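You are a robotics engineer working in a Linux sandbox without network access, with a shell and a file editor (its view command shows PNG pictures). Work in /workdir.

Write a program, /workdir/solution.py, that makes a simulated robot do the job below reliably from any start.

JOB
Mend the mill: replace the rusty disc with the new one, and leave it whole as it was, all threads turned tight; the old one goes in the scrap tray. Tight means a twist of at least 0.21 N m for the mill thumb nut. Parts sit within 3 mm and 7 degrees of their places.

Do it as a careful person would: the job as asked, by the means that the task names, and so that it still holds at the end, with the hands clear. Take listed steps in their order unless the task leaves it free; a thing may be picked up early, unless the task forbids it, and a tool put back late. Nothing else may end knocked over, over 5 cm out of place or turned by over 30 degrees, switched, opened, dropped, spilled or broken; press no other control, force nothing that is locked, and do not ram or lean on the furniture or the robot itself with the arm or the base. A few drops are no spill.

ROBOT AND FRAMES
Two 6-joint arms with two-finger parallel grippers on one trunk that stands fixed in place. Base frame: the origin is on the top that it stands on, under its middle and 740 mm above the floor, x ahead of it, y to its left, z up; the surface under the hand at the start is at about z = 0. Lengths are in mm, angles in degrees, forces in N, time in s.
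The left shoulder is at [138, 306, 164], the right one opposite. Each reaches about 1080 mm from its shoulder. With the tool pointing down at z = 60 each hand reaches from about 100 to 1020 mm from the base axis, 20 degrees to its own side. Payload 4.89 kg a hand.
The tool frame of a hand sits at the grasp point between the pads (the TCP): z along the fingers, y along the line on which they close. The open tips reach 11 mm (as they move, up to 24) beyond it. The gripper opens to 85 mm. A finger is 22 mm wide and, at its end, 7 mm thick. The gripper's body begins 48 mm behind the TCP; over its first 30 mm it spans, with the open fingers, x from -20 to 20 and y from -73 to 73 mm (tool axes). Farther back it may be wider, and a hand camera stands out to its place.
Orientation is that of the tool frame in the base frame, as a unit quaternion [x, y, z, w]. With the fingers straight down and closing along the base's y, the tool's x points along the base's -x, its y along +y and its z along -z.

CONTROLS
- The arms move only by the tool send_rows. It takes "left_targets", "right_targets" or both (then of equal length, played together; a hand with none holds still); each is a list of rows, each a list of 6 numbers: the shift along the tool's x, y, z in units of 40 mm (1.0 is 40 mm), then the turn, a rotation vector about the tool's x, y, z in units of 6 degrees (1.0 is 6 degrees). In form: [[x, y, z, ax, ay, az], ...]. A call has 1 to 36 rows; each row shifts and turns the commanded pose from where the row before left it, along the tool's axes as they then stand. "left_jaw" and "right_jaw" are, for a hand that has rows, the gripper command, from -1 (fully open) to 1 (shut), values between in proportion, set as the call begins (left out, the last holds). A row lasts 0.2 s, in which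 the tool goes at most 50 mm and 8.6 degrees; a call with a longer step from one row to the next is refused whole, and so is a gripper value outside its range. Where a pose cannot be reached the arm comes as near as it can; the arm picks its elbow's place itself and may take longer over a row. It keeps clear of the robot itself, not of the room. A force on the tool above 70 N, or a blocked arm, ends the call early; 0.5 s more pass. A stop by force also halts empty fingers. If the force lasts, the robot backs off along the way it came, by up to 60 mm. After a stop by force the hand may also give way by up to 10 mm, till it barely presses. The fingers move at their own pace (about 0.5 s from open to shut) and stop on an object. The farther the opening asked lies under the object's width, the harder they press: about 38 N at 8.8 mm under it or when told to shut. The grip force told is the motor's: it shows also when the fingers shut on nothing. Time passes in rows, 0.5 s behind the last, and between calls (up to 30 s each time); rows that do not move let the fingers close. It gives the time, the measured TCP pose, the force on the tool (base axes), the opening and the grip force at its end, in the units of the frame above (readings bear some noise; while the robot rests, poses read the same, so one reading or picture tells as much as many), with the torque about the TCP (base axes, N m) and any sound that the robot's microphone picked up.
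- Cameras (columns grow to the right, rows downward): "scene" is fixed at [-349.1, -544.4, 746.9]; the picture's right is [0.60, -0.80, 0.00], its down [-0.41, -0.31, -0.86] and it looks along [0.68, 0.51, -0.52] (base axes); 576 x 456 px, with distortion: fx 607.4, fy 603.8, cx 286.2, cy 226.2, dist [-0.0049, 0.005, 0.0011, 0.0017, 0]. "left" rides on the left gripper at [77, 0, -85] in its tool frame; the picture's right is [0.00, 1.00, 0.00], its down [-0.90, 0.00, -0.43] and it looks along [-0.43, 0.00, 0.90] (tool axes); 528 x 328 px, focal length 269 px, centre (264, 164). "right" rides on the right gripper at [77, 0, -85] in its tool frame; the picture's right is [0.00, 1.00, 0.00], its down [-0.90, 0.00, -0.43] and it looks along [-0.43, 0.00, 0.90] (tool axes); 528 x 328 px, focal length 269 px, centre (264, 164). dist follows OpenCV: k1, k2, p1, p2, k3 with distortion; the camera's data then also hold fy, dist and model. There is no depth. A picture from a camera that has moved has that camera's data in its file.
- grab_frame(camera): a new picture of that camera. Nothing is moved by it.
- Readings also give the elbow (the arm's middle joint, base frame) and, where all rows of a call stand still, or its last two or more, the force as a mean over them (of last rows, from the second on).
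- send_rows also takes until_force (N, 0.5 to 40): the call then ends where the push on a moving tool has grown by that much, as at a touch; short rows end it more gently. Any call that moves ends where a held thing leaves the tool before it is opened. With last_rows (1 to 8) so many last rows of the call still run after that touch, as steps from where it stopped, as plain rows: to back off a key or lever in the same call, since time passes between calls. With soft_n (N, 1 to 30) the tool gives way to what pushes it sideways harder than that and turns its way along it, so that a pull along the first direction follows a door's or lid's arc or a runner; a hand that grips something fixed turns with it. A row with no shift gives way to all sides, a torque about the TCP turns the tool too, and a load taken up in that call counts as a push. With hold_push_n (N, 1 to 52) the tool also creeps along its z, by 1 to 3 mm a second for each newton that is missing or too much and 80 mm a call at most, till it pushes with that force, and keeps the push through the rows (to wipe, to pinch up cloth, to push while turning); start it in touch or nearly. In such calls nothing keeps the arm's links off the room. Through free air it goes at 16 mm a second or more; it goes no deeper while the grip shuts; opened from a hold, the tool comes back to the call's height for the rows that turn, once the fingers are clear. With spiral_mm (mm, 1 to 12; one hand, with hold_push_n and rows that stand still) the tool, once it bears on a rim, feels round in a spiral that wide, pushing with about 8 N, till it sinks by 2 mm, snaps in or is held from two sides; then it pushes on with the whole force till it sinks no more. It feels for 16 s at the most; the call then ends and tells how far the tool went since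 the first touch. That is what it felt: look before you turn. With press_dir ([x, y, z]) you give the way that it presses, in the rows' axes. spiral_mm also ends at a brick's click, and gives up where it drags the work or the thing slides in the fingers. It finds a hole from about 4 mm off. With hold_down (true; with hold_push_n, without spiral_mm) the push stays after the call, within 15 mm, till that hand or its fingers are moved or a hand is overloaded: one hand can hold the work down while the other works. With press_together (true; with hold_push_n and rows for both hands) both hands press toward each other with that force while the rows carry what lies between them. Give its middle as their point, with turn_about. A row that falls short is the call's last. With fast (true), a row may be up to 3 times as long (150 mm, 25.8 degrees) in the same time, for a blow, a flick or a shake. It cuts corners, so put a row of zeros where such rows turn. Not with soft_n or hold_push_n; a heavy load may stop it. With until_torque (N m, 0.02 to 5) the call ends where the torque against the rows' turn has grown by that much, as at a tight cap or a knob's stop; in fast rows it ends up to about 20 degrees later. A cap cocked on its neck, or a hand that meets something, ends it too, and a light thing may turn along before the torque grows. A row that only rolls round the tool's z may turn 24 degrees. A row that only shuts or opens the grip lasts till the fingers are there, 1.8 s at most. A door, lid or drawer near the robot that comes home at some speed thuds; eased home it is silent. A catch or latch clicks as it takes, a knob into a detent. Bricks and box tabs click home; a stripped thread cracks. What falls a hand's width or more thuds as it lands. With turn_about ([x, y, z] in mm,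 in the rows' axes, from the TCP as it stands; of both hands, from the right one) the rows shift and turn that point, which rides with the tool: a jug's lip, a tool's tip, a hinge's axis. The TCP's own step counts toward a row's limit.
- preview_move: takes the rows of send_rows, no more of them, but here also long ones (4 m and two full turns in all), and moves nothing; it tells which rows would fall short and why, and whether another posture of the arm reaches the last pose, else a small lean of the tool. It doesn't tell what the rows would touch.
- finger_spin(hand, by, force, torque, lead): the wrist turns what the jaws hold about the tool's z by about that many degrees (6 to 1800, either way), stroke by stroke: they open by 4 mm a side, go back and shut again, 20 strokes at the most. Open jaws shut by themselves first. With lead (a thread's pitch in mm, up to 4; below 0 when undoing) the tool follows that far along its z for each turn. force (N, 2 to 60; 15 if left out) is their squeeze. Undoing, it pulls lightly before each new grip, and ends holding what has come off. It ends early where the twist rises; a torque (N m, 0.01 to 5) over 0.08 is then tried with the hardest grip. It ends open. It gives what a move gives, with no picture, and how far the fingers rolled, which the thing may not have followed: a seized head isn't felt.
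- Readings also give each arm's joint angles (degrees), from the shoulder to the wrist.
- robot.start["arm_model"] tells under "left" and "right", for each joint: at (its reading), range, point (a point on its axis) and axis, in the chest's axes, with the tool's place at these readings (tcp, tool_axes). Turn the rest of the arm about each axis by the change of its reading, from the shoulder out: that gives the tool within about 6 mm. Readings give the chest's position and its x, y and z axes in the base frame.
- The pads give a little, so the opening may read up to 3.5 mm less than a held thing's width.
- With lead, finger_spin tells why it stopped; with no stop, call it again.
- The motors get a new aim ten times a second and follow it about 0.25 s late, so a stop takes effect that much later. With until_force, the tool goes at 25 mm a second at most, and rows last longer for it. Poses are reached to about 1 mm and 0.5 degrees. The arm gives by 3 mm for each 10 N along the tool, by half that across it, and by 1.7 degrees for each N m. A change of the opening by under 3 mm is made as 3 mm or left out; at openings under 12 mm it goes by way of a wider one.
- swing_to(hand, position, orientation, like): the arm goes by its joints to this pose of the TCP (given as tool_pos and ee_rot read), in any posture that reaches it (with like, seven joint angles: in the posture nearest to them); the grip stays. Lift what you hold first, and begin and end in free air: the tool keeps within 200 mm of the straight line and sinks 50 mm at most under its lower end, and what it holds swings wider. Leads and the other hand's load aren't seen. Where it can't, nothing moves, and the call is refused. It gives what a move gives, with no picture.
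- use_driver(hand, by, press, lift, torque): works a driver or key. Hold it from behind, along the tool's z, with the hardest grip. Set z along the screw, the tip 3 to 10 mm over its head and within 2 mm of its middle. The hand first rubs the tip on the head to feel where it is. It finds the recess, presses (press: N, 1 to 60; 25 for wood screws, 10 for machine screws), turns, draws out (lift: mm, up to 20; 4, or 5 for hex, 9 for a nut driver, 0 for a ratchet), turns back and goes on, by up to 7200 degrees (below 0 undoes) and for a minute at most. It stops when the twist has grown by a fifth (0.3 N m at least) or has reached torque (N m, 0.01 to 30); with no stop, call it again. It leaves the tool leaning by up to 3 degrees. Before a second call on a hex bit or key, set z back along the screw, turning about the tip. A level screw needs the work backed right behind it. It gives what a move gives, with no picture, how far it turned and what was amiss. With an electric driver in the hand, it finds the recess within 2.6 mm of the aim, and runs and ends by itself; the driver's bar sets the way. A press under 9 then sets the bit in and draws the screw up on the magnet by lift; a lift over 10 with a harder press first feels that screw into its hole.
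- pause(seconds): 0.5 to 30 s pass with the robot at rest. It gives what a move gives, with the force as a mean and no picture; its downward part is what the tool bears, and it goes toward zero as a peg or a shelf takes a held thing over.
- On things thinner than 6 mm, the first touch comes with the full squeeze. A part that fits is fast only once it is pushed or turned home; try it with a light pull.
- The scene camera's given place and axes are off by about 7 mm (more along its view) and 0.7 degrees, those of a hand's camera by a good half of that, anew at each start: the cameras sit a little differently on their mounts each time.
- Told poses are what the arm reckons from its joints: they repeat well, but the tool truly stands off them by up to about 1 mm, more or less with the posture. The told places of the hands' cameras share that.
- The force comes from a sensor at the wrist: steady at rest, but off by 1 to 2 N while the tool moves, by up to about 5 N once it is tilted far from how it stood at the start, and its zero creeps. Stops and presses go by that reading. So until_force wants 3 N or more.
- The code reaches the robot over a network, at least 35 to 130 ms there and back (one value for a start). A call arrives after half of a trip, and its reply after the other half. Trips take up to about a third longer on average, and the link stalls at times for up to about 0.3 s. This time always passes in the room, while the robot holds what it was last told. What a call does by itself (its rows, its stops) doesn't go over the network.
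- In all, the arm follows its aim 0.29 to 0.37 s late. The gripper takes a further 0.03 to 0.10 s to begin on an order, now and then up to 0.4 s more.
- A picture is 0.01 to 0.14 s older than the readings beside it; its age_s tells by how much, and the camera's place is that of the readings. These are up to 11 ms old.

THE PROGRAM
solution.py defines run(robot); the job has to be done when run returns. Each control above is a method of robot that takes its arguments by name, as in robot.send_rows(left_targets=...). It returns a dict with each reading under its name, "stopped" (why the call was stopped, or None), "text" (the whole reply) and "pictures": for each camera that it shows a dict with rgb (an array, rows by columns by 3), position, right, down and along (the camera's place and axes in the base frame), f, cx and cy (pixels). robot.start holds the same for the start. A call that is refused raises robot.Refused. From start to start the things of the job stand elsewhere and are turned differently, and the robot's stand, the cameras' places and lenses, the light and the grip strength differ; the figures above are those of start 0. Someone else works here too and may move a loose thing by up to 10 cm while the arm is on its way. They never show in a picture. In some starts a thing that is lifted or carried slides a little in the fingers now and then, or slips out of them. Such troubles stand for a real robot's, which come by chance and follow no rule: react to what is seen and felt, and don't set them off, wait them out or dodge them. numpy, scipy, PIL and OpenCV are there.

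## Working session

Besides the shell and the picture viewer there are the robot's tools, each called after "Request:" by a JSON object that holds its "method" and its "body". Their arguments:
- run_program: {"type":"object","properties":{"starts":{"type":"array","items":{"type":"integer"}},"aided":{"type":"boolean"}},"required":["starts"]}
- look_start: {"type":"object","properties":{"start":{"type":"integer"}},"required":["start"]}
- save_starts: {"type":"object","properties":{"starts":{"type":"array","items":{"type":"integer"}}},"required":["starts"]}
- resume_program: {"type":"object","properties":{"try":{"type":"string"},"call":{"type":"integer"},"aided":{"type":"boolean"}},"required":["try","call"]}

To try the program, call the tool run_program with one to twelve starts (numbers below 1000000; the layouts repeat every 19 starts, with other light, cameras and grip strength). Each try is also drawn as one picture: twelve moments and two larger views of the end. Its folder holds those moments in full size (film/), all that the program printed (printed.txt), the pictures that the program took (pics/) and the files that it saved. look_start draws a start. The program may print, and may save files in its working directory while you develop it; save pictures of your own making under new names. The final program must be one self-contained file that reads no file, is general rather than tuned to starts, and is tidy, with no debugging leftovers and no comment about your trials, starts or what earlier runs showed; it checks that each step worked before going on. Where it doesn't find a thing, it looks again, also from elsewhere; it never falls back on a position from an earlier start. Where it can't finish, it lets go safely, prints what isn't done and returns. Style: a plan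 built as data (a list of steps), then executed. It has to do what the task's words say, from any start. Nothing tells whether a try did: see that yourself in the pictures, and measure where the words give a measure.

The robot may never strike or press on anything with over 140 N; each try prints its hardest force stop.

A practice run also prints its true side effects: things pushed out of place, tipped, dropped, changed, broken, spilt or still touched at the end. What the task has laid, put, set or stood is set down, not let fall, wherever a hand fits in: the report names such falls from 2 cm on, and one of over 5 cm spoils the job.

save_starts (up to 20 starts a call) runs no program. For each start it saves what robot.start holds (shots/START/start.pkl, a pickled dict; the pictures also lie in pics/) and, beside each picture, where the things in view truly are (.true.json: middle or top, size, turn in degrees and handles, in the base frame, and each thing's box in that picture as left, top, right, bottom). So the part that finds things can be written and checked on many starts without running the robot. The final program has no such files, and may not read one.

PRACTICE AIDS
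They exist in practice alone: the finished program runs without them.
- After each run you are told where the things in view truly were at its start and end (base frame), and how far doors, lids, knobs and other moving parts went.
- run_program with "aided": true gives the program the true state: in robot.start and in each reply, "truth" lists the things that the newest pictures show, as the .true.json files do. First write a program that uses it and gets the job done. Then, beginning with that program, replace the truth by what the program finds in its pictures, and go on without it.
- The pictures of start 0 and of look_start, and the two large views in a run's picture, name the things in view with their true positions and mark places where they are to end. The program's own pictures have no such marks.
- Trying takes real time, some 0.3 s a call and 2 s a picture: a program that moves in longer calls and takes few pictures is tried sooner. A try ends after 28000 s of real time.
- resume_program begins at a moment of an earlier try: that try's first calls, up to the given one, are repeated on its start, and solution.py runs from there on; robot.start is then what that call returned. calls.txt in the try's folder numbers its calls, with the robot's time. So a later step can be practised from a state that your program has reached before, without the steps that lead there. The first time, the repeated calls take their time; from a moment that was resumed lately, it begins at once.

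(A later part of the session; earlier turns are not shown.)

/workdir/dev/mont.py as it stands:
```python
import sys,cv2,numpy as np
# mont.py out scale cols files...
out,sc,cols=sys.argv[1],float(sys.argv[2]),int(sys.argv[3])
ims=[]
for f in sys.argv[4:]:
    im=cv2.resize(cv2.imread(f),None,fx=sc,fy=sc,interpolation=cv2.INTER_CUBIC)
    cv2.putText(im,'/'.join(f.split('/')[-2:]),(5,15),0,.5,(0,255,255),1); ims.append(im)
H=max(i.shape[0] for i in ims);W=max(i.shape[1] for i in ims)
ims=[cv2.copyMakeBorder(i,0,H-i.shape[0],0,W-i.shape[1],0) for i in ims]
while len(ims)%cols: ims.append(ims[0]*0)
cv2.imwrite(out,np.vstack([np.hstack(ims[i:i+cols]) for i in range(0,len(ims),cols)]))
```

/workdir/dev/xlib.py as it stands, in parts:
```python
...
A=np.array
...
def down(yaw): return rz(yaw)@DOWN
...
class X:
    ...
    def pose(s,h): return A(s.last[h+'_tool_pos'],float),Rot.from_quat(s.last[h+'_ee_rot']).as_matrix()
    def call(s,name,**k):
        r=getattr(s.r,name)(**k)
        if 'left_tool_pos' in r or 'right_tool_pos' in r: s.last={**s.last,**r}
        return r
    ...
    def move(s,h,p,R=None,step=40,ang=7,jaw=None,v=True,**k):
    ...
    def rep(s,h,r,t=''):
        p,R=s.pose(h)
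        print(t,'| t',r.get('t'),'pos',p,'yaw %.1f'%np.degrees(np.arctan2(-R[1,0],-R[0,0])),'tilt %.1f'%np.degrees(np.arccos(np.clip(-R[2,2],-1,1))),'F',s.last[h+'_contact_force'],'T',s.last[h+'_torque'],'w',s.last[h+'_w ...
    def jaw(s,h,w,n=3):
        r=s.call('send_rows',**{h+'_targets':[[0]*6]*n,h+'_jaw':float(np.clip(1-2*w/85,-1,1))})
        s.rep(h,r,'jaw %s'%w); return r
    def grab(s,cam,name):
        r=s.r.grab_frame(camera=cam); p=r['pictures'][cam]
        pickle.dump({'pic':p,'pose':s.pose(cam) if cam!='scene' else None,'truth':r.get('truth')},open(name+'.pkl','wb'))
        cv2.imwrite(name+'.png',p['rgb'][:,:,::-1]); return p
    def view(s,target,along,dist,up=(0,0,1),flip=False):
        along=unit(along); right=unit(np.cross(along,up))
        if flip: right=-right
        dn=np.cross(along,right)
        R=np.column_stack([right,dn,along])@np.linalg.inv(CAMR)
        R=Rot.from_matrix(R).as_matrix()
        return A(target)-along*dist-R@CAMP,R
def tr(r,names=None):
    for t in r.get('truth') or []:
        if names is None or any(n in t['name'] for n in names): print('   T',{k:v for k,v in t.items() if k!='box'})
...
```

```bash
cd /workdir; cat > dev/e5.py <<'EOF'
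def run(robot):
    x=X(robot)
    m=A([320,90,0.])
    h='left'
    p,R=x.pose(h)
    x.move(h,p+[0,0,40],R,step=10)
    x.grab(h,'nut_held')
    x.move(h,[500,240,240],down(0),ang=8)
    x.move(h,[500,240,35],down(0))
    r=x.move(h,[500,240,15],down(0),step=3,until_force=4)
    x.jaw(h,50)
    x.move(h,[500,240,70],down(0))
    x.grab(h,'nut_table'); tr(robot.grab_frame(camera=h),['nut'])
    x.move(h,[500,240,260],down(0))
    x.move(h,m+[0,0,230],down(0),jaw=-1)
    x.grab(h,'crank_top')
    p,R=x.view(m+[0,-20,150],[0.9,0,-0.35],190,up=[0,0,-1]); print(p)
    x.move(h,p+[0,0,60],R)
    x.move(h,p,R)
    x.grab(h,'crank_side')
    x.move(h,p+[0,0,60],R)
    x.move(h,m+[0,-28,230],down(-90))
    x.jaw(h,40)
    x.grab(h,'crank_pre')
    x.move(h,m+[0,-28,170],down(-90),step=10)
    x.move(h,m+[0,-28,170],down(-90),step=10)
    x.jaw(h,0,5)
    x.grab(h,'crank_grip')
    p,R=x.pose(h)
    for dz in (2,4,8,14,50):
        x.move(h,p+[0,0,dz],R,step=3)
    x.grab(h,'crank_held'); tr(robot.grab_frame(camera=h),['crank','auger'])
EOF
cat dev/xlib.py dev/e5.py > solution.py; cat runs/005_start0/calls.txt | tail -4
```

```text
19 211.4 s finger_spin
20 212.3 s send_rows
21 248.5 s finger_spin
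22 248.5 s grab_frame
```

Request:
{"method": "resume_program", "body": {"try": "runs/005_start0", "call": 21, "aided": true}}

```text
start 0: the program ran to its end; ended at 285 s after 30 calls; force stops 0; side effects: cm crank is still touched; picture: runs/006_start0/film.png
truly, at the start (base frame, mm): new disc middle [207.0, -25.0, 8.0], turned -167.0 degrees; feed auger middle [320.0, 90.0, 115.0], turned -90.0 degrees; corn hopper middle [320.0, 90.0, 89.0], turned -90.0 degrees; mill crank middle [320.0, 50.0, 170.0], turned -90.0 degrees; mill thumb nut middle [320.0, 90.0, 171.0], turned -90.0 degrees; scrap top [380.0, 390.0, 4.0], turned -90.0 degrees; corn mill leaflet middle [507.0, -264.0, 133.0], turned -102.0 degrees; scrap tray middle [380.0, 390.0, 13.0], turned -90.0 degrees
truly, at the end (base frame, mm): new disc middle [207.0, -25.0, 8.0], turned -167.0 degrees; mill runner middle [320.0, 90.0, 74.0], turned -90.0 degrees; feed auger middle [320.0, 90.0, 115.0], turned -90.0 degrees; corn hopper middle [320.0, 90.0, 89.0], turned -90.0 degrees; mill crank middle [320.0, 50.0, 220.0], turned -90.0 degrees; rusty disc middle [320.0, 90.0, 54.0], turned -90.0 degrees; corn mill leaflet middle [507.0, -264.0, 133.0], turned -102.0 degrees; scrap tray middle [380.0, 390.0, 13.0], turned -90.0 degrees

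move [257.2  70.  209.8] | t 266.6 pos [256.9  70.8 208.9] yaw -0.6 tilt 43.6 F [0.3, -0.8, 1.8] T [0.09, 0.2, 0.08] w 85.3 0.1 J [62.6, -10.8, 0.0, 138.0, 150.8, 127.8, 54.1] stop None
move [257.2  70.  269.8] | t 267.8 pos [258.1  69.8 270. ] yaw 0.3 tilt 43.1 F [-0.3, -0.2, 0.1] T [0.03, -0.02, 0.01] w 85.3 0.1 J [62.3, -16.7, 0.0, 131.4, 138.0, 127.3, 54.6] stop None
move [320.  62. 230.] | t 271.2 pos [320.2  61.7 230.1] yaw -90.1 tilt 0.3 F [-0.2, 0.0, -0.1] T [-0.01, -0.03, -0.01] w 85.3 0.0 J [36.2, -7.2, 0.0, 114.1, 106.8, 89.7, -53.9] stop None
jaw 40 | t 272.7 pos [320.2  61.7 230.1] yaw -90.1 tilt 0.3 F [-0.2, -0.5, 0.2] T [0.06, -0.01, -0.01] w 40.0 0.0 J [36.2, -7.3, 0.0, 114.1, 106.8, 89.7, -53.9] stop None
move [320.  62. 170.] | t 274.8 pos [319.6  62.1 169.6] yaw -90.2 tilt 0.1 F [0.5, -0.6, 0.6] T [0.09, 0.08, -0.01] w 40.0 0.1 J [36.5, -3.8, 0.0, 120.6, 116.8, 90.2, -53.6] stop None
move [320.  62. 170.] | t 275.7 pos [320.2  62.8 169.5] yaw -90.2 tilt 0.1 F [0.2, -0.2, 1.0] T [0.06, 0.04, -0.03] w 40.0 0.1 J [36.4, -3.9, 0.0, 120.6, 116.8, 90.2, -53.7] stop None
jaw 0 | t 277.6 pos [320.2  62.8 169.5] yaw -89.6 tilt 0.3 F [-0.1, -1.0, 1.0] T [0.17, -0.03, -0.02] w 15.8 37.7 J [36.4, -3.8, 0.0, 120.6, 116.7, 90.2, -53.2] stop None
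move [320.2  62.8 171.5] | t 278.5 pos [320.5  62.8 171.5] yaw -89.6 tilt 0.1 F [-0.3, -0.6, 0.4] T [0.11, -0.03, -0.02] w 15.8 37.7 J [36.4, -4.0, 0.0, 120.4, 116.5, 90.2, -53.2] stop None
move [320.2  62.8 173.5] | t 279.4 pos [319.7  62.1 173.4] yaw -89.6 tilt 0.3 F [0.9, -0.1, -0.8] T [0.14, 0.04, -0.04] w 15.8 37.5 J [36.5, -4.1, 0.0, 120.2, 116.1, 90.2, -53.1] stop None
move [320.2  62.8 177.5] | t 280.4 pos [320.3  62.8 178. ] yaw -89.6 tilt 0.3 F [0.6, 0.1, -0.6] T [0.0, 0.11, 0.0] w 15.8 37.8 J [36.4, -4.5, 0.0, 119.8, 115.3, 90.2, -53.2] stop None
move [320.2  62.8 183.5] | t 281.5 pos [320.5  62.6 183.4] yaw -89.6 tilt 0.1 F [0.0, -0.4, -1.2] T [0.08, 0.02, -0.01] w 15.8 37.5 J [36.4, -4.8, 0.0, 119.2, 114.5, 90.2, -53.2] stop None
move [320.2  62.8 219.5] | t 284.8 pos [320.3  62.6 220. ] yaw -89.6 tilt 0.6 F [0.6, -0.4, -0.6] T [0.08, 0.08, -0.01] w 15.8 37.5 J [36.5, -6.5, 0.0, 114.9, 107.9, 90.4, -53.1] stop None
   T {'name': 'feed auger', 'centre': [320.0, 90.0, 115.0], 'size': [30.0, 30.0, 75.0], 'yaw': -90.0, 'tilt': 0, 'foot_top_z': [78.0, 153.0]}
   T {'name': 'mill crank', 'centre': [320.0, 50.0, 220.0], 'size': [108.0, 29.0, 52.0], 'yaw': -90.0, 'tilt': 1, 'foot_top_z': [193.0, 247.0]}
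```

```bash
cd /workdir; d=$(ls -d runs/* | tail -1); cut -c1-230 $d/printed.txt; python3 dev/mont.py v/a.png 1.5 2 $d/nut_held.png $d/nut_table.png $d/crank_top.png $d/crank_side.png $d/crank_pre.png $d/crank_grip.png $d/crank_held.png
```

```text
move [320.2  89.8 240.1] | t 249.9 pos [319.9  90.3 240.5] yaw 119.9 tilt 0.6 F [0.0, -0.2, -0.7] T [0.03, 0.0, -0.01] w 31.3 37.4 J [33.1, -10.7, 0.0, 115.2, 103.9, 89.9, 153.0] stop None
move [500 240 240] | t 253.7 pos [500.2 239.7 239.6] yaw 0.2 tilt 0.1 F [0.0, -0.4, 0.2] T [0.06, 0.0, 0.01] w 31.3 36.9 J [6.0, -2.8, 0.0, 108.5, 105.7, 90.1, 6.2] stop None
move [500 240  35] | t 255.5 pos [500.  239.8  35.1] yaw -0.2 tilt 0.2 F [-0.1, -1.1, 0.4] T [0.18, -0.01, 0.01] w 31.3 37.3 J [5.8, 14.0, 0.0, 125.8, 139.8, 89.8, 5.6] stop None
move [500 240  15] | t 257.2 pos [500.4 239.6  26.1] yaw -0.2 tilt 0.2 F [0.6, -0.9, 1.4] T [0.1, 0.04, 0.0] w 31.3 37.5 J [5.8, 15.2, 0.0, 126.1, 141.4, 89.8, 5.6] stop stopped in row 6 (left hand): the force on the tool changed 
jaw 50 | t 258.7 pos [500.4 239.6  26.1] yaw -0.2 tilt 0.2 F [0.0, -0.6, 0.7] T [0.09, -0.01, -0.01] w 49.7 0.1 J [5.8, 15.2, 0.0, 126.1, 141.4, 89.8, 5.6] stop None
move [500 240  70] | t 259.8 pos [500.  239.9  70. ] yaw 0.3 tilt 0.4 F [0.0, -0.6, 0.3] T [0.11, 0.03, -0.01] w 49.7 0.0 J [6.0, 9.8, 0.0, 124.1, 134.2, 90.1, 6.3] stop None
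   T {'name': 'mill thumb nut', 'centre': [500.0, 240.0, 9.0], 'size': [31.0, 31.0, 18.0], 'yaw': -87.0, 'tilt': 0, 'foot_top_z': [0.0, 18.0]}
move [500 240 260] | t 261.6 pos [500.7 239.8 260.4] yaw -0.1 tilt 0.5 F [-0.1, -0.6, 0.7] T [0.11, -0.01, 0.0] w 49.7 0.2 J [6.0, -3.2, 0.0, 105.7, 102.1, 90.2, 5.8] stop None
move [320.  90. 230.] | t 263.4 pos [319.8  89.8 229.2] yaw -0.1 tilt 0.5 F [0.3, 0.2, 1.1] T [-0.01, 0.05, -0.02] w 85.3 0.1 J [33.4, -10.7, 0.0, 117.2, 106.9, 90.3, 33.3] stop None
[257.2492018   70.         209.77464885]
move [257.2  70.  269.8] | t 265.6 pos [257.5  70.1 271.2] yaw 0.6 tilt 42.9 F [0.4, -0.3, 0.1] T [0.05, 0.04, 0.03] w 85.3 0.1 J [62.2, -17.0, 0.0, 131.4, 137.9, 126.9, 54.6] stop None
move [257.2  70.  209.8] | t 266.6 pos [256.9  70.8 208.9] yaw -0.6 tilt 43.6 F [0.3, -0.8, 1.8] T [0.09, 0.2, 0.08] w 85.3 0.1 J [62.6, -10.8, 0.0, 138.0, 150.8, 127.8, 54.1] stop None
move [257.2  70.  269.8] | t 267.8 pos [258.1  69.8 270. ] yaw 0.3 tilt 43.1 F [-0.3, -0.2, 0.1] T [0.03, -0.02, 0.01] w 85.3 0.1 J [62.3, -16.7, 0.0, 131.4, 138.0, 127.3, 54.6] stop None
move [320.  62. 230.] | t 271.2 pos [320.2  61.7 230.1] yaw -90.1 tilt 0.3 F [-0.2, 0.0, -0.1] T [-0.01, -0.03, -0.01] w 85.3 0.0 J [36.2, -7.2, 0.0, 114.1, 106.8, 89.7, -53.9] stop None
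jaw 40 | t 272.7 pos [320.2  61.7 230.1] yaw -90.1 tilt 0.3 F [-0.2, -0.5, 0.2] T [0.06, -0.01, -0.01] w 40.0 0.0 J [36.2, -7.3, 0.0, 114.1, 106.8, 89.7, -53.9] stop None
move [320.  62. 170.] | t 274.8 pos [319.6  62.1 169.6] yaw -90.2 tilt 0.1 F [0.5, -0.6, 0.6] T [0.09, 0.08, -0.01] w 40.0 0.1 J [36.5, -3.8, 0.0, 120.6, 116.8, 90.2, -53.6] stop None
move [320.  62. 170.] | t 275.7 pos [320.2  62.8 169.5] yaw -90.2 tilt 0.1 F [0.2, -0.2, 1.0] T [0.06, 0.04, -0.03] w 40.0 0.1 J [36.4, -3.9, 0.0, 120.6, 116.8, 90.2, -53.7] stop None
jaw 0 | t 277.6 pos [320.2  62.8 169.5] yaw -89.6 tilt 0.3 F [-0.1, -1.0, 1.0] T [0.17, -0.03, -0.02] w 15.8 37.7 J [36.4, -3.8, 0.0, 120.6, 116.7, 90.2, -53.2] stop None
move [320.2  62.8 171.5] | t 278.5 pos [320.5  62.8 171.5] yaw -89.6 tilt 0.1 F [-0.3, -0.6, 0.4] T [0.11, -0.03, -0.02] w 15.8 37.7 J [36.4, -4.0, 0.0, 120.4, 116.5, 90.2, -53.2] stop None
move [320.2  62.8 173.5] | t 279.4 pos [319.7  62.1 173.4] yaw -89.6 tilt 0.3 F [0.9, -0.1, -0.8] T [0.14, 0.04, -0.04] w 15.8 37.5 J [36.5, -4.1, 0.0, 120.2, 116.1, 90.2, -53.1] stop None
move [320.2  62.8 177.5] | t 280.4 pos [320.3  62.8 178. ] yaw -89.6 tilt 0.3 F [0.6, 0.1, -0.6] T [0.0, 0.11, 0.0] w 15.8 37.8 J [36.4, -4.5, 0.0, 119.8, 115.3, 90.2, -53.2] stop None
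move [320.2  62.8 183.5] | t 281.5 pos [320.5  62.6 183.4] yaw -89.6 tilt 0.1 F [0.0, -0.4, -1.2] T [0.08, 0.02, -0.01] w 15.8 37.5 J [36.4, -4.8, 0.0, 119.2, 114.5, 90.2, -53.2] stop None
move [320.2  62.8 219.5] | t 284.8 pos [320.3  62.6 220. ] yaw -89.6 tilt 0.6 F [0.6, -0.4, -0.6] T [0.08, 0.08, -0.01] w 15.8 37.5 J [36.5, -6.5, 0.0, 114.9, 107.9, 90.4, -53.1] stop None
   T {'name': 'feed auger', 'centre': [320.0, 90.0, 115.0], 'size': [30.0, 30.0, 75.0], 'yaw': -90.0, 'tilt': 0, 'foot_top_z': [78.0, 153.0]}
   T {'name': 'mill crank', 'centre': [320.0, 50.0, 220.0], 'size': [108.0, 29.0, 52.0], 'yaw': -90.0, 'tilt': 1, 'foot_top_z': [193.0, 247.0]}
```

View /workdir/v/a.png

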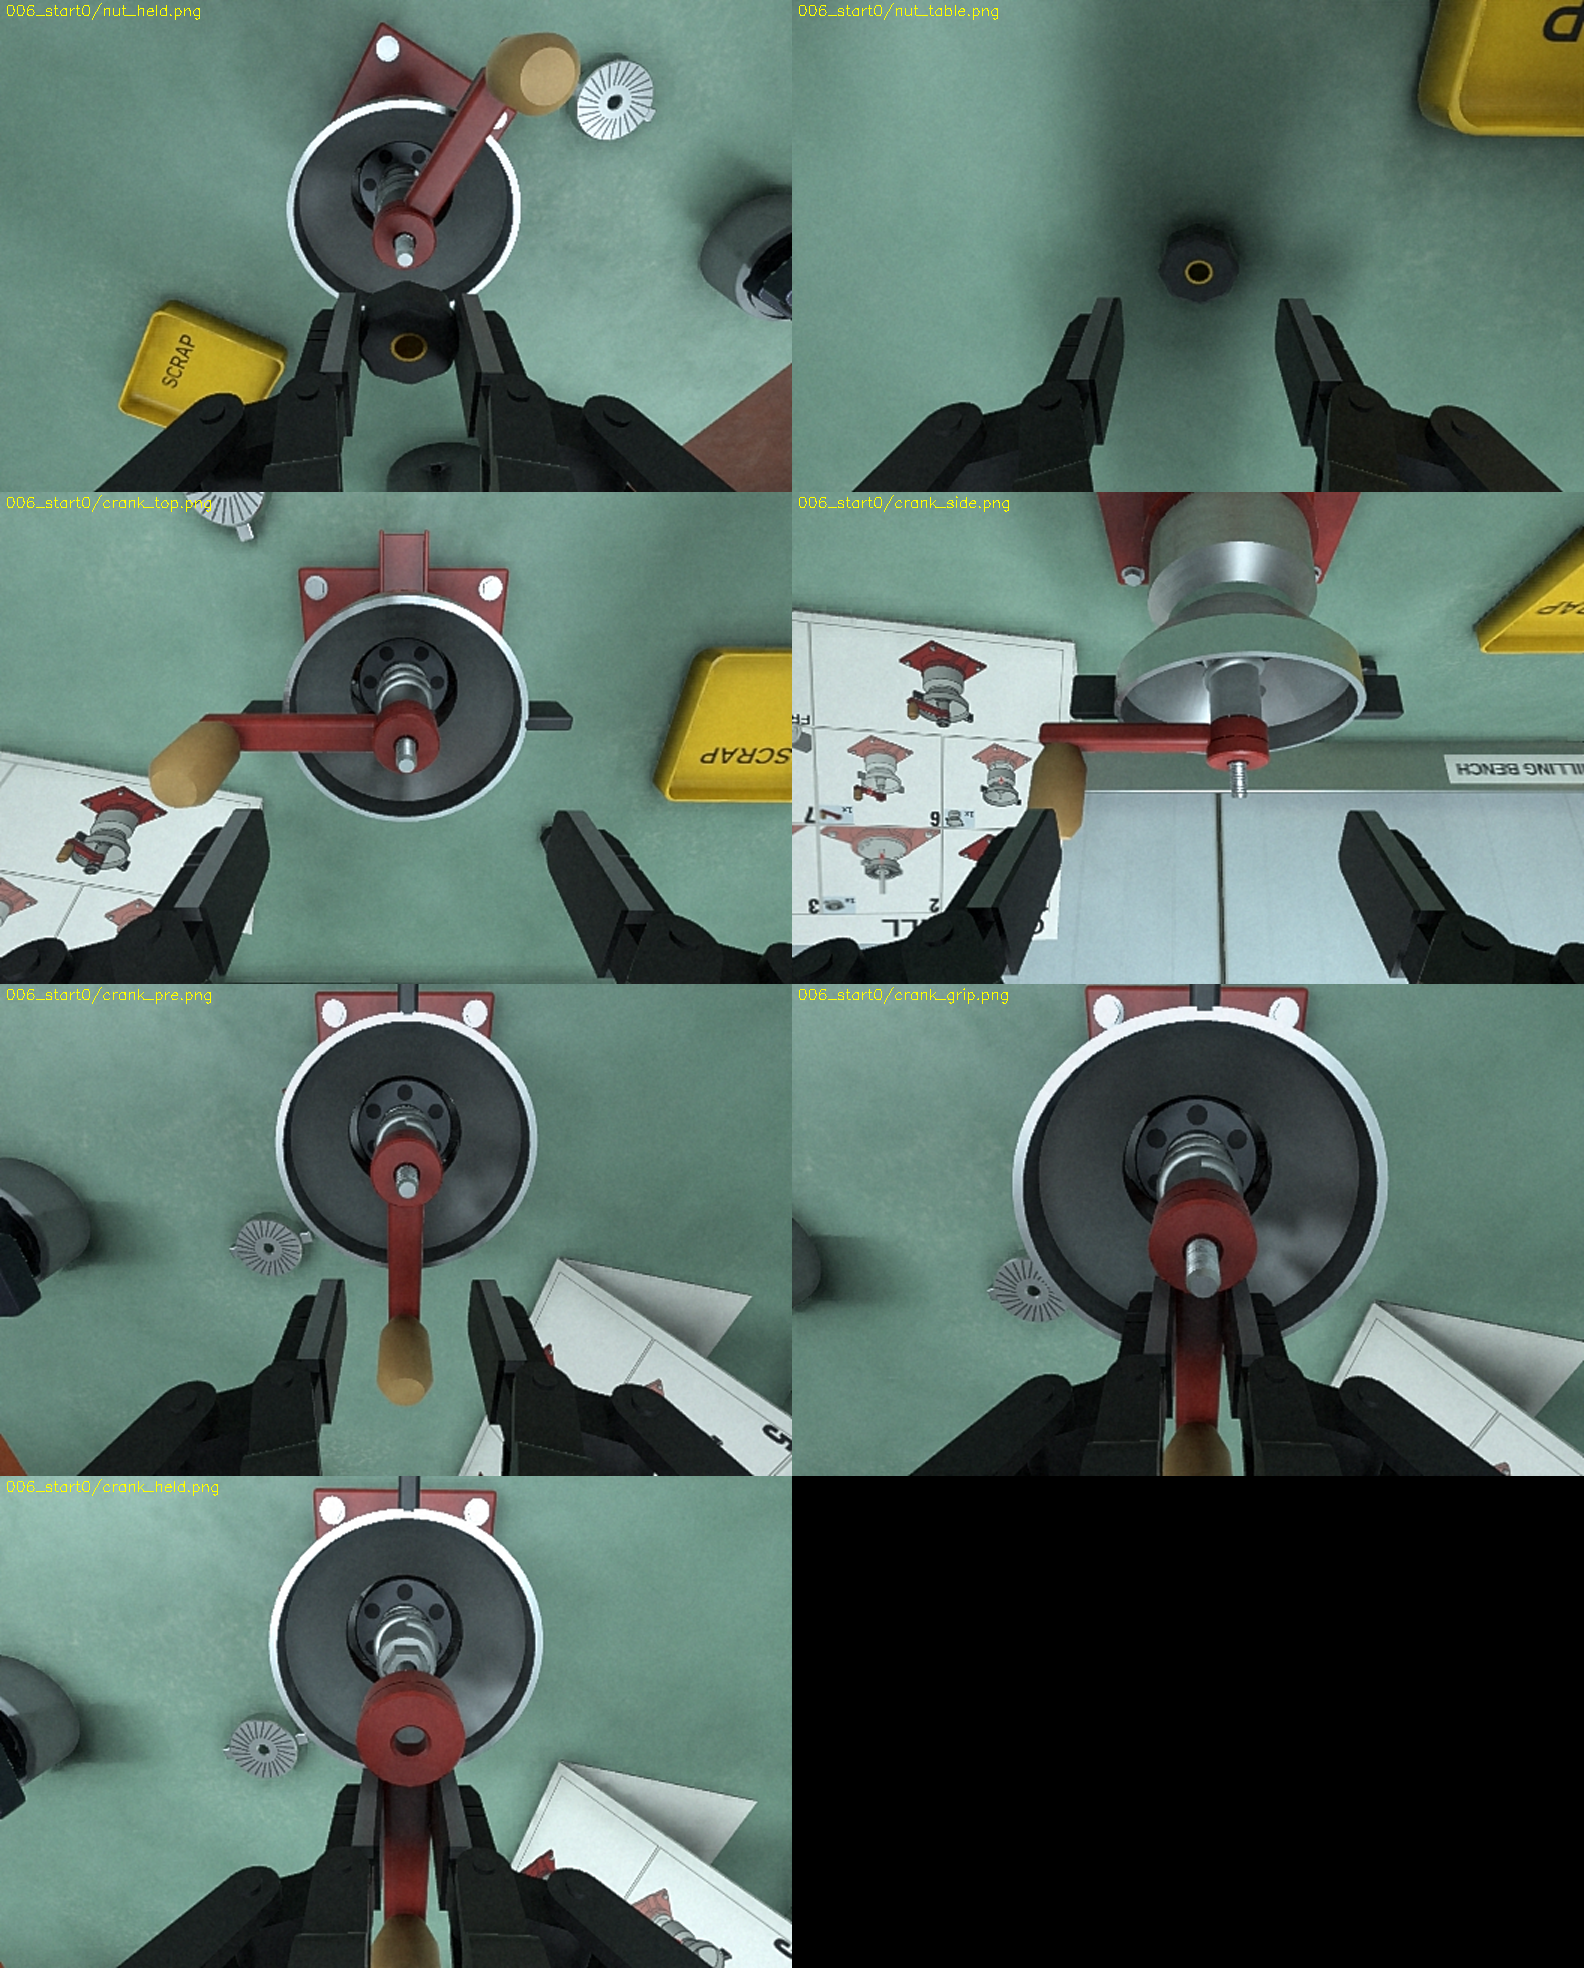

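```bash
cd /workdir; cat > dev/e6.py <<'EOF'
def run(robot):
    x=X(robot)
    m=A([320,90,0.])
    h='left'
    x.move(h,[560,330,250],down(-90))
    x.move(h,[560,330,36],down(-90))
    x.move(h,[560,330,15],down(-90),step=3,until_force=3)
    x.jaw(h,40)
    x.move(h,[560,330,90],down(-90))
    x.grab(h,'crank_table'); tr(robot.grab_frame(camera=h),['crank'])
    x.move(h,[500,250,250],down(0))
    for name,rows in [('10mm',[[.25,0,0,0,0,0]]),('10mm+zeros',[[.25,0,0,0,0,0]]+[[0]*6]*3),('0.4mm',[[.01,0,0,0,0,0]]),('z',[[0,0,.1,0,0,0]]*3)]:
        print(name)
        for i in range(8):
            sg=1 if i%2==0 else -1
            r=x.call('send_rows',left_targets=[[sg*v for v in q] for q in rows]); print('  ',r['t'],r['left_tool_pos'],r['left_ee_rot'])
    r=x.call('pause',seconds=1); print('  ',r['t'],r['left_tool_pos'],r['left_ee_rot'],r['left_contact_force'],r['left_torque'])
    x.move(h,m+[0,70,230],down(90))
    x.jaw(h,35)
    x.grab(h,'hop_pre')
    x.move(h,m+[0,70,140],down(90),step=15)
    x.move(h,m+[0,70,140],down(90),step=15)
    x.jaw(h,0,5)
    x.grab(h,'hop_grip')
    p,R=x.pose(h)
    for dz in (2,5,10,30):
        x.move(h,p+[0,0,dz],R,step=4); tr(robot.grab_frame(camera=h),['hopper'])
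    x.call('pause',seconds=2); x.rep(h,x.last)
    x.grab(h,'hop_held'); tr(robot.grab_frame(camera=h),['hopper'])
EOF
cat dev/xlib.py dev/e6.py > solution.py; cat runs/006_start0/calls.txt | tail -2
```

```text
50 284.8 s grab_frame
51 284.9 s grab_frame
```

Request:
{"method": "resume_program", "body": {"try": "runs/006_start0", "call": 49, "aided": true}}

```text
start 0: the program ran to its end; ended at 352 s after 59 calls; force stops 0; side effects: cm hopper is still touched; picture: runs/007_start0/film.png
truly, at the start (base frame, mm): new disc middle [207.0, -25.0, 8.0], turned -167.0 degrees; feed auger middle [320.0, 90.0, 115.0], turned -90.0 degrees; corn hopper middle [320.0, 90.0, 89.0], turned -90.0 degrees; mill crank middle [320.0, 50.0, 170.0], turned -90.0 degrees; mill thumb nut middle [320.0, 90.0, 171.0], turned -90.0 degrees; scrap top [380.0, 390.0, 4.0], turned -90.0 degrees; corn mill leaflet middle [507.0, -264.0, 133.0], turned -102.0 degrees; scrap tray middle [380.0, 390.0, 13.0], turned -90.0 degrees
truly, at the end (base frame, mm): new disc middle [207.0, -25.0, 8.0], turned -167.0 degrees; mill runner middle [320.0, 90.0, 74.0], turned -90.0 degrees; feed auger middle [320.0, 90.0, 115.0], turned -90.0 degrees; corn hopper middle [319.0, 90.0, 120.0], turned -90.0 degrees; mill crank middle [560.0, 318.0, 26.0], turned -90.0 degrees; mill thumb nut middle [500.0, 240.0, 9.0], turned -87.0 degrees; rusty disc middle [320.0, 90.0, 54.0], turned -90.0 degrees; scrap tray middle [380.0, 390.0, 13.0], turned -90.0 degrees; corn mill leaflet middle [507.0, -264.0, 133.0], turned -102.0 degrees
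337.6 pos [319.9 160.6 230.9] yaw 90.0 tilt 0.1 F [0.8, -0.4, 0.2] T [0.08, 0.13, 0.0] w 40.0 0.1 J [23.7, -19.1, 0.0, 122.8, 103.8, 90.1, 113.7] stop None
jaw 35 | t 339.1 pos [320.  160.6 230.8] yaw 90.0 tilt 0.1 F [0.9, -0.4, 0.4] T [0.08, 0.13, 0.0] w 35.3 0.1 J [23.6, -19.1, 0.0, 122.8, 103.8, 90.1, 113.6] stop None
move [320. 160. 140.] | t 341.2 pos [320.4 160.  140.1] yaw 90.0 tilt 0.1 F [-0.1, -0.6, 1.4] T [0.09, 0.01, 0.0] w 35.3 0.1 J [23.7, -13.1, 0.0, 133.1, 120.0, 90.1, 113.7] stop None
move [320. 160. 140.] | t 342.1 pos [319.5 159.3 139. ] yaw 90.0 tilt 0.4 F [0.0, -0.5, 1.5] T [0.09, 0.01, 0.0] w 35.3 0.0 J [23.5, -13.1, 0.0, 133.2, 119.9, 89.7, 113.5] stop None
jaw 0 | t 343.9 pos [319.5 159.3 138.9] yaw 90.0 tilt 0.3 F [-0.5, -0.5, 1.3] T [0.17, -0.07, -0.01] w 7.9 37.7 J [23.6, -13.1, 0.0, 133.2, 120.0, 89.8, 113.6] stop None
move [319.5 159.3 140.9] | t 344.9 pos [319.3 159.7 140.3] yaw 90.0 tilt 0.3 F [0.1, -0.3, -2.1] T [0.23, 0.02, -0.01] w 7.9 38.1 J [23.7, -13.1, 0.0, 132.9, 119.4, 90.0, 113.7] stop None
   T {'name': 'corn hopper', 'centre': [319.0, 91.0, 90.0], 'size': [160.0, 116.0, 100.0], 'yaw': -90.0, 'tilt': 0, 'foot_top_z': [40.0, 141.0]}
move [319.5 159.3 143.9] | t 345.9 pos [319.6 159.3 144.4] yaw 90.0 tilt 0.3 F [0.2, -0.5, -2.7] T [0.26, 0.07, -0.01] w 7.9 37.2 J [23.7, -13.4, 0.0, 132.5, 118.7, 90.0, 113.7] stop None
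   T {'name': 'corn hopper', 'centre': [320.0, 90.0, 95.0], 'size': [160.0, 116.0, 100.0], 'yaw': -90.0, 'tilt': 0, 'foot_top_z': [44.0, 145.0]}
move [319.5 159.3 148.9] | t 347.0 pos [320.1 159.6 149.1] yaw 90.0 tilt 0.5 F [0.3, -0.6, -2.2] T [0.27, 0.05, -0.01] w 7.9 38.2 J [23.4, -14.0, 0.0, 132.1, 117.9, 89.6, 113.4] stop None
   T {'name': 'corn hopper', 'centre': [319.0, 90.0, 99.0], 'size': [160.0, 116.0, 100.0], 'yaw': -90.0, 'tilt': 0, 'foot_top_z': [49.0, 150.0]}
move [319.5 159.3 168.9] | t 348.8 pos [319.8 159.4 169.5] yaw 90.0 tilt 0.5 F [0.6, -1.0, -3.1] T [0.33, 0.1, -0.02] w 7.9 37.3 J [23.4, -15.6, 0.0, 129.9, 114.0, 89.5, 113.4] stop None
   T {'name': 'corn hopper', 'centre': [319.0, 90.0, 120.0], 'size': [160.0, 116.0, 100.0], 'yaw': -90.0, 'tilt': 0, 'foot_top_z': [69.0, 170.0]}
 | t 351.4 pos [319.9 159.4 169.4] yaw 90.0 tilt 0.5 F [0.6, -1.4, -3.7] T [0.39, 0.11, -0.02] w 7.9 37.4 J [23.4, -15.6, 0.0, 129.9, 114.1, 89.6, 113.4] stop None
   T {'name': 'corn hopper', 'centre': [319.0, 90.0, 120.0], 'size': [160.0, 116.0, 100.0], 'yaw': -90.0, 'tilt': 0, 'foot_top_z': [69.0, 170.0]}
```

```bash
cd /workdir; d=$(ls -d runs/* | tail -1); cut -c1-170 $d/printed.txt | head -48; python3 dev/mont.py v/a.png 1.3 2 $d/crank_table.png $d/hop_pre.png $d/hop_grip.png $d/hop_held.png
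```

```text
move [560 330 250] | t 287.4 pos [561.1 330.3 248.9] yaw -90.1 tilt 0.3 F [-0.2, -0.8, 0.1] T [0.12, -0.04, 0.01] w 15.8 37.7 J [-5.3, 1.5, 0.0, 102.9, 104.4, 89.6, -95.4
move [560 330  36] | t 289.3 pos [560.5 329.5  36.3] yaw -90.2 tilt 0.3 F [0.2, -0.8, 0.1] T [0.13, 0.03, -0.01] w 15.8 38.1 J [-5.1, 17.4, 0.0, 120.6, 138.2, 89.9, -95.2
move [560 330  15] | t 291.1 pos [560.  330.6  26.1] yaw -90.2 tilt 0.1 F [0.6, -0.3, 0.6] T [0.04, 0.06, 0.03] w 15.8 37.8 J [-5.2, 18.6, 0.0, 121.0, 139.7, 89.9, -95.3]
jaw 40 | t 292.5 pos [560.  330.5  26.1] yaw -90.2 tilt 0.4 F [-0.1, -0.6, -0.1] T [0.09, -0.01, 0.01] w 40.0 0.1 J [-5.0, 18.7, 0.0, 120.8, 139.3, 90.3, -95.1] stop None
move [560 330  90] | t 293.6 pos [559.8 329.4  90.4] yaw -90.2 tilt 0.1 F [-0.1, -0.8, 0.0] T [0.13, -0.03, 0.0] w 40.0 0.1 J [-5.1, 11.7, 0.0, 117.5, 129.3, 89.9, -95.2]
   T {'name': 'mill crank', 'centre': [560.0, 318.0, 26.0], 'size': [108.0, 29.0, 52.0], 'yaw': -90.0, 'tilt': 0, 'foot_top_z': [0.0, 52.0]}
move [500 250 250] | t 297.0 pos [500.3 250.4 250.6] yaw 0.6 tilt 0.2 F [0.8, -0.5, -0.3] T [0.1, 0.14, -0.02] w 40.0 0.1 J [4.5, -3.8, 0.0, 107.9, 104.2, 89.9, 5.1] stop
10mm
   297.9 [490.9, 250.4, 250.1] [-0.004, 1.0, -0.002, 0.001]
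   298.8 [500.5, 250.7, 250.3] [-0.004, 1.0, -0.002, 0.0]
   299.6 [490.4, 250.4, 250.3] [-0.004, 1.0, -0.002, 0.001]
   300.5 [500.1, 250.7, 250.1] [-0.004, 1.0, -0.002, 0.0]
   301.4 [490.4, 250.3, 250.2] [-0.004, 1.0, -0.002, 0.001]
   302.2 [500.5, 251.1, 250.4] [-0.004, 1.0, -0.002, 0.0]
   303.1 [491.1, 250.7, 250.1] [-0.004, 1.0, -0.002, 0.001]
   304.0 [500.6, 250.7, 249.8] [-0.004, 1.0, -0.002, 0.0]
10mm+zeros
   305.4 [490.5, 250.5, 250.1] [-0.004, 1.0, -0.002, 0.0]
   306.9 [500.7, 250.8, 250.5] [-0.004, 1.0, -0.002, 0.0]
   308.4 [490.8, 250.8, 250.4] [-0.004, 1.0, -0.002, 0.0]
   309.8 [500.8, 250.5, 250.2] [-0.004, 1.0, -0.002, 0.0]
   311.3 [490.7, 251.0, 250.4] [-0.004, 1.0, -0.002, 0.0]
   312.8 [500.6, 250.6, 250.2] [-0.004, 1.0, -0.002, 0.0]
   314.2 [490.6, 250.0, 250.4] [-0.004, 1.0, -0.002, 0.0]
   315.7 [500.6, 250.5, 250.2] [-0.004, 1.0, -0.002, 0.0]
0.4mm
   316.6 [500.6, 250.5, 250.3] [-0.004, 1.0, -0.002, 0.0]
   317.4 [500.6, 250.5, 250.2] [-0.004, 1.0, -0.002, 0.0]
   318.3 [500.6, 250.5, 250.2] [-0.004, 1.0, -0.002, 0.0]
   319.2 [500.6, 250.5, 250.2] [-0.004, 1.0, -0.002, 0.0]
   320.0 [500.6, 250.5, 250.2] [-0.004, 1.0, -0.002, 0.0]
   320.9 [500.6, 250.5, 250.2] [-0.004, 1.0, -0.002, 0.0]
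   321.8 [500.6, 250.5, 250.2] [-0.004, 1.0, -0.002, 0.0]
   322.6 [500.6, 250.5, 250.2] [-0.004, 1.0, -0.002, 0.0]
z
   323.9 [500.7, 250.4, 238.1] [-0.004, 1.0, -0.002, 0.0]
   325.2 [500.7, 250.4, 250.3] [-0.004, 1.0, -0.002, 0.0]
   326.4 [500.8, 250.4, 238.3] [-0.004, 1.0, -0.002, 0.0]
   327.7 [501.1, 250.5, 250.0] [-0.004, 1.0, -0.002, 0.001]
   329.0 [500.6, 251.2, 238.1] [-0.004, 1.0, -0.002, 0.0]
   330.2 [500.5, 251.0, 250.0] [-0.004, 1.0, -0.002, 0.001]
   331.5 [500.0, 250.5, 238.2] [-0.004, 1.0, -0.002, 0.0]
   332.8 [500.0, 250.3, 250.0] [-0.004, 1.0, -0.002, 0.001]
   334.3 [500.1, 250.3, 249.9] [-0.004, 1.0, -0.002, 0.0] [-0.1, -1.1, 0.2] [0.18, -0.01, -0.02]
move [320. 160. 230.] | t 337.6 pos [319.9 160.6 230.9] yaw 90.0 tilt 0.1 F [0.8, -0.4, 0.2] T [0.08, 0.13, 0.0] w 40.0 0.1 J [23.7, -19.1, 0.0, 122.8, 103.8, 90.1, 113.7
jaw 35 | t 339.1 pos [320.  160.6 230.8] yaw 90.0 tilt 0.1 F [0.9, -0.4, 0.4] T [0.08, 0.13, 0.0] w 35.3 0.1 J [23.6, -19.1, 0.0, 122.8, 103.8, 90.1, 113.6] stop None
move [320. 160. 140.] | t 341.2 pos [320.4 160.  140.1] yaw 90.0 tilt 0.1 F [-0.1, -0.6, 1.4] T [0.09, 0.01, 0.0] w 35.3 0.1 J [23.7, -13.1, 0.0, 133.1, 120.0, 90.1, 113.
move [320. 160. 140.] | t 342.1 pos [319.5 159.3 139. ] yaw 90.0 tilt 0.4 F [0.0, -0.5, 1.5] T [0.09, 0.01, 0.0] w 35.3 0.0 J [23.5, -13.1, 0.0, 133.2, 119.9, 89.7, 113.5
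```

View /workdir/v/a.png

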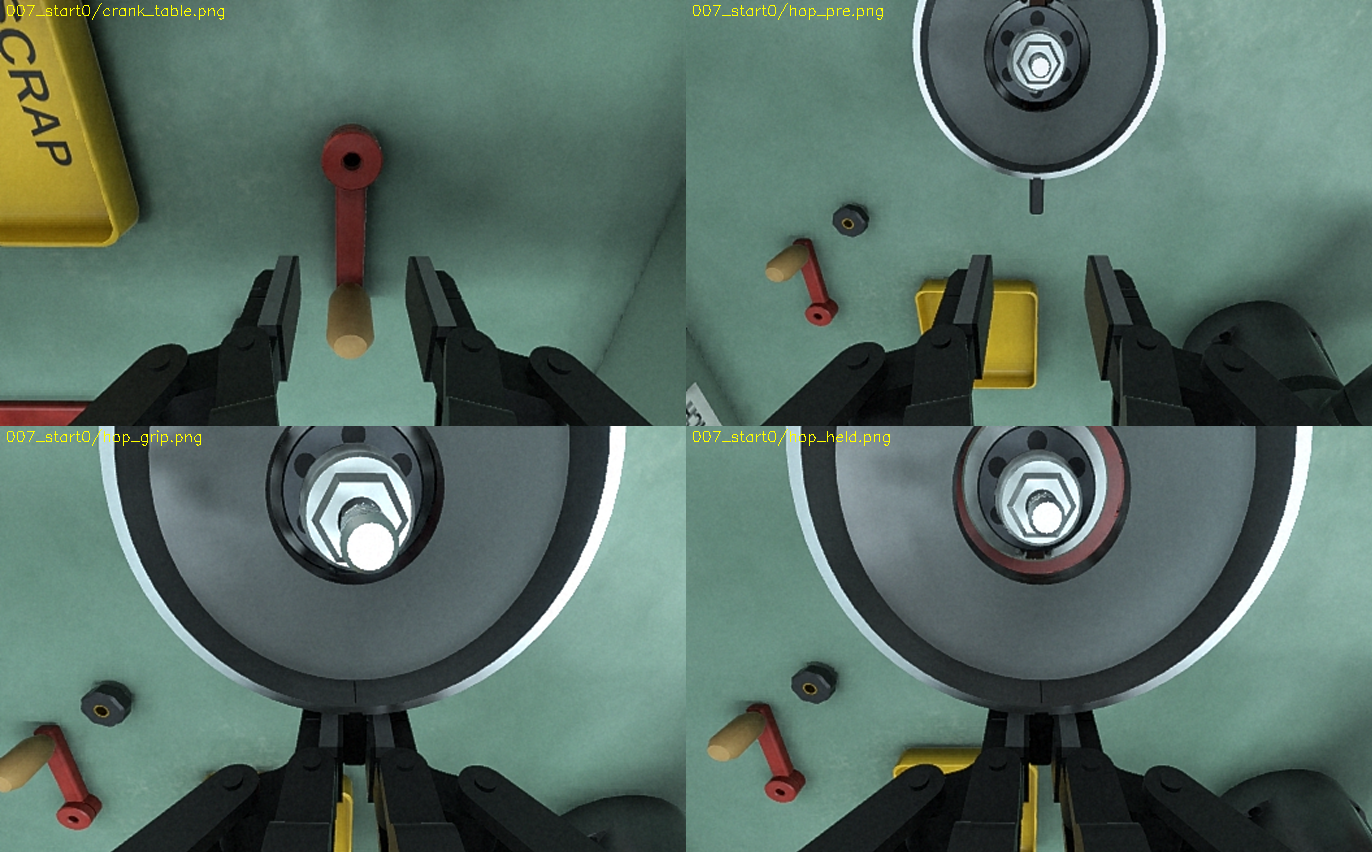

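```bash
cd /workdir; cat > dev/e7.py <<'EOF'
def run(robot):
    x=X(robot)
    m=A([320,90,0.])
    h='left'
    x.move(h,m+[0,69.5,300],down(90),step=15)
    x.grab(h,'hop_up'); tr(robot.grab_frame(camera=h),['hopper'])
    x.move(h,[560,570,300],down(90))
    x.move(h,[560,570,112],down(90))
    x.move(h,[560,570,90],down(90),step=3,until_force=5)
    x.jaw(h,35)
    x.move(h,[560,570,200],down(90))
    x.grab(h,'hop_table'); tr(robot.grab_frame(camera=h),['hopper'])
    x.move(h,[400,300,300],down(0))
    x.move(h,m+[0,0,230],down(0),jaw=-1)
    x.grab(h,'aug_top')
    p,R=x.view(m+[0,0,100],[0.0,-0.9,-0.4],170,up=[0,0,-1]); print(p)
    x.move(h,p+[0,0,90],R)
    x.move(h,p,R)
    x.grab(h,'aug_side')
    x.move(h,p+[0,0,90],R)
    x.move(h,m+[0,0,230],down(-90))
    x.jaw(h,50)
    x.move(h,m+[0,0,146],down(-90),step=15)
    x.jaw(h,0,5)
    x.grab(h,'aug_grip')
    p,R=x.pose(h)
    for dz in (2,5,10,30,115):
        x.move(h,p+[0,0,dz],R,step=4 if dz<50 else 15)
    x.grab(h,'aug_held'); tr(robot.grab_frame(camera=h),['auger','runner','rusty'])
    x.move(h,[620,220,260],down(-90))
    x.move(h,[620,220,78],down(-90))
    x.move(h,[620,220,60],down(-90),step=3,until_force=3)
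    x.jaw(h,50)
    x.move(h,[620,220,130],down(-90))
    x.grab(h,'aug_table'); tr(robot.grab_frame(camera=h),['auger'])
    x.move(h,[500,200,260],down(-90),jaw=-1)
    p,R=x.view(m+[0,0,60],[0.0,-0.9,-0.4],150,up=[0,0,-1]); print(p)
    x.move(h,p+[0,0,120],R)
    x.move(h,p,R)
    x.grab(h,'run_side')
EOF
cat dev/xlib.py dev/e7.py > solution.py; cat runs/007_start0/calls.txt | tail -2
```

```text
107 351.5 s grab_frame
108 351.5 s grab_frame
```

Request:
{"method": "resume_program", "body": {"try": "runs/007_start0", "call": 106, "aided": true}}

```text
start 0: the program ran to its end; ended at 402 s after 40 calls; force stops 0; side effects: none; picture: runs/008_start0/film.png
truly, at the start (base frame, mm): new disc middle [207.0, -25.0, 8.0], turned -167.0 degrees; feed auger middle [320.0, 90.0, 115.0], turned -90.0 degrees; corn hopper middle [320.0, 90.0, 89.0], turned -90.0 degrees; mill crank middle [320.0, 50.0, 170.0], turned -90.0 degrees; mill thumb nut middle [320.0, 90.0, 171.0], turned -90.0 degrees; scrap top [380.0, 390.0, 4.0], turned -90.0 degrees; corn mill leaflet middle [507.0, -264.0, 133.0], turned -102.0 degrees; scrap tray middle [380.0, 390.0, 13.0], turned -90.0 degrees
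truly, at the end (base frame, mm): new disc middle [207.0, -25.0, 8.0], turned -167.0 degrees; mill runner middle [320.0, 90.0, 74.0], turned -90.0 degrees; rusty disc middle [320.0, 90.0, 54.0], turned -90.0 degrees; scrap tray middle [380.0, 390.0, 13.0], turned -90.0 degrees; corn mill leaflet middle [507.0, -264.0, 133.0], turned -102.0 degrees
0.5, 0.1, -1.2] T [0.0, 0.07, -0.01] w 29.9 38.1 J [33.0, -7.5, 0.0, 122.9, 115.2, 89.8, -56.9] stop None
move [319.7  90.2 261. ] | t 388.3 pos [318.9  90.6 261. ] yaw -90.0 tilt 0.3 F [0.0, -0.2, -1.3] T [0.02, 0.01, 0.0] w 29.9 37.4 J [33.1, -11.8, 0.0, 113.1, 101.2, 89.8, -56.9] stop None
   T {'name': 'mill runner', 'centre': [320.0, 90.0, 74.0], 'size': [56.0, 56.0, 25.0], 'yaw': -90.0, 'tilt': 0, 'foot_top_z': [62.0, 87.0]}
   T {'name': 'feed auger', 'centre': [319.0, 90.0, 230.0], 'size': [30.0, 30.0, 75.0], 'yaw': -90.0, 'tilt': 0, 'foot_top_z': [193.0, 268.0]}
   T {'name': 'rusty disc', 'centre': [320.0, 90.0, 54.0], 'size': [74.0, 56.0, 16.0], 'yaw': -90.0, 'tilt': 0, 'foot_top_z': [46.0, 62.0]}
move [620 220 260] | t 390.9 pos [620.3 220.  261.2] yaw -90.0 tilt 0.2 F [0.2, -0.7, -0.6] T [0.1, 0.03, 0.0] w 29.9 38.2 J [6.6, 13.0, 0.0, 88.0, 100.9, 90.0, -83.4] stop None
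move [620 220  78] | t 392.6 pos [621.4 219.3  78. ] yaw -90.0 tilt 0.6 F [0.5, -0.8, 0.0] T [0.11, 0.08, 0.01] w 29.9 37.7 J [6.7, 22.9, 0.0, 104.1, 127.6, 90.0, -83.3] stop None
move [620 220  60] | t 394.3 pos [621.2 220.5  68.2] yaw -90.0 tilt 0.4 F [0.3, -0.6, 1.1] T [0.09, 0.05, 0.01] w 29.9 37.4 J [6.7, 23.9, 0.0, 104.3, 128.4, 90.4, -83.2] stop stopped in row 6 (left hand): the force on the tool changed by as much as was asked; the commanded pose now lies on the row's line, as far along as the tool got
jaw 50 | t 395.8 pos [621.1 220.5  68.1] yaw -90.0 tilt 0.2 F [0.1, -0.5, 0.3] T [0.06, 0.01, 0.01] w 50.0 0.1 J [6.6, 24.0, 0.0, 104.1, 127.9, 90.0, -83.4] stop None
move [620 220 130] | t 396.9 pos [619.5 219.1 130.3] yaw -90.0 tilt 0.0 F [-0.3, -0.4, -0.3] T [0.05, -0.04, -0.01] w 50.0 0.0 J [6.7, 19.0, 0.0, 100.7, 119.7, 90.0, -83.3] stop None
   T {'name': 'feed auger', 'centre': [622.0, 221.0, 38.0], 'size': [30.0, 30.0, 75.0], 'yaw': -90.0, 'tilt': 0, 'foot_top_z': [0.0, 75.0]}
move [500 200 260] | t 398.7 pos [499.5 200.6 258.7] yaw -90.0 tilt 0.1 F [-0.2, -0.3, -0.1] T [0.05, -0.03, 0.01] w 85.3 0.1 J [10.7, -1.3, 0.0, 104.3, 103.2, 90.0, -79.3] stop None
[320.         113.29979587 106.43123978]
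move [320.  113.3 226.4] | t 400.5 pos [320.2 113.5 226.5] yaw -90.0 tilt 40.6 F [0.2, 0.3, 1.9] T [0.11, 0.05, -0.01] w 85.3 0.0 J [3.3, -28.3, 0.0, 138.2, 113.0, 49.5, -85.5] stop None
move [320.  113.3 106.4] | t 402.0 pos [319.8 113.4 106.7] yaw -90.2 tilt 40.7 F [0.4, 0.9, 2.5] T [0.11, 0.06, -0.01] w 85.3 0.2 J [3.3, -12.4, 0.0, 151.0, 141.3, 49.4, -85.8] stop None
```

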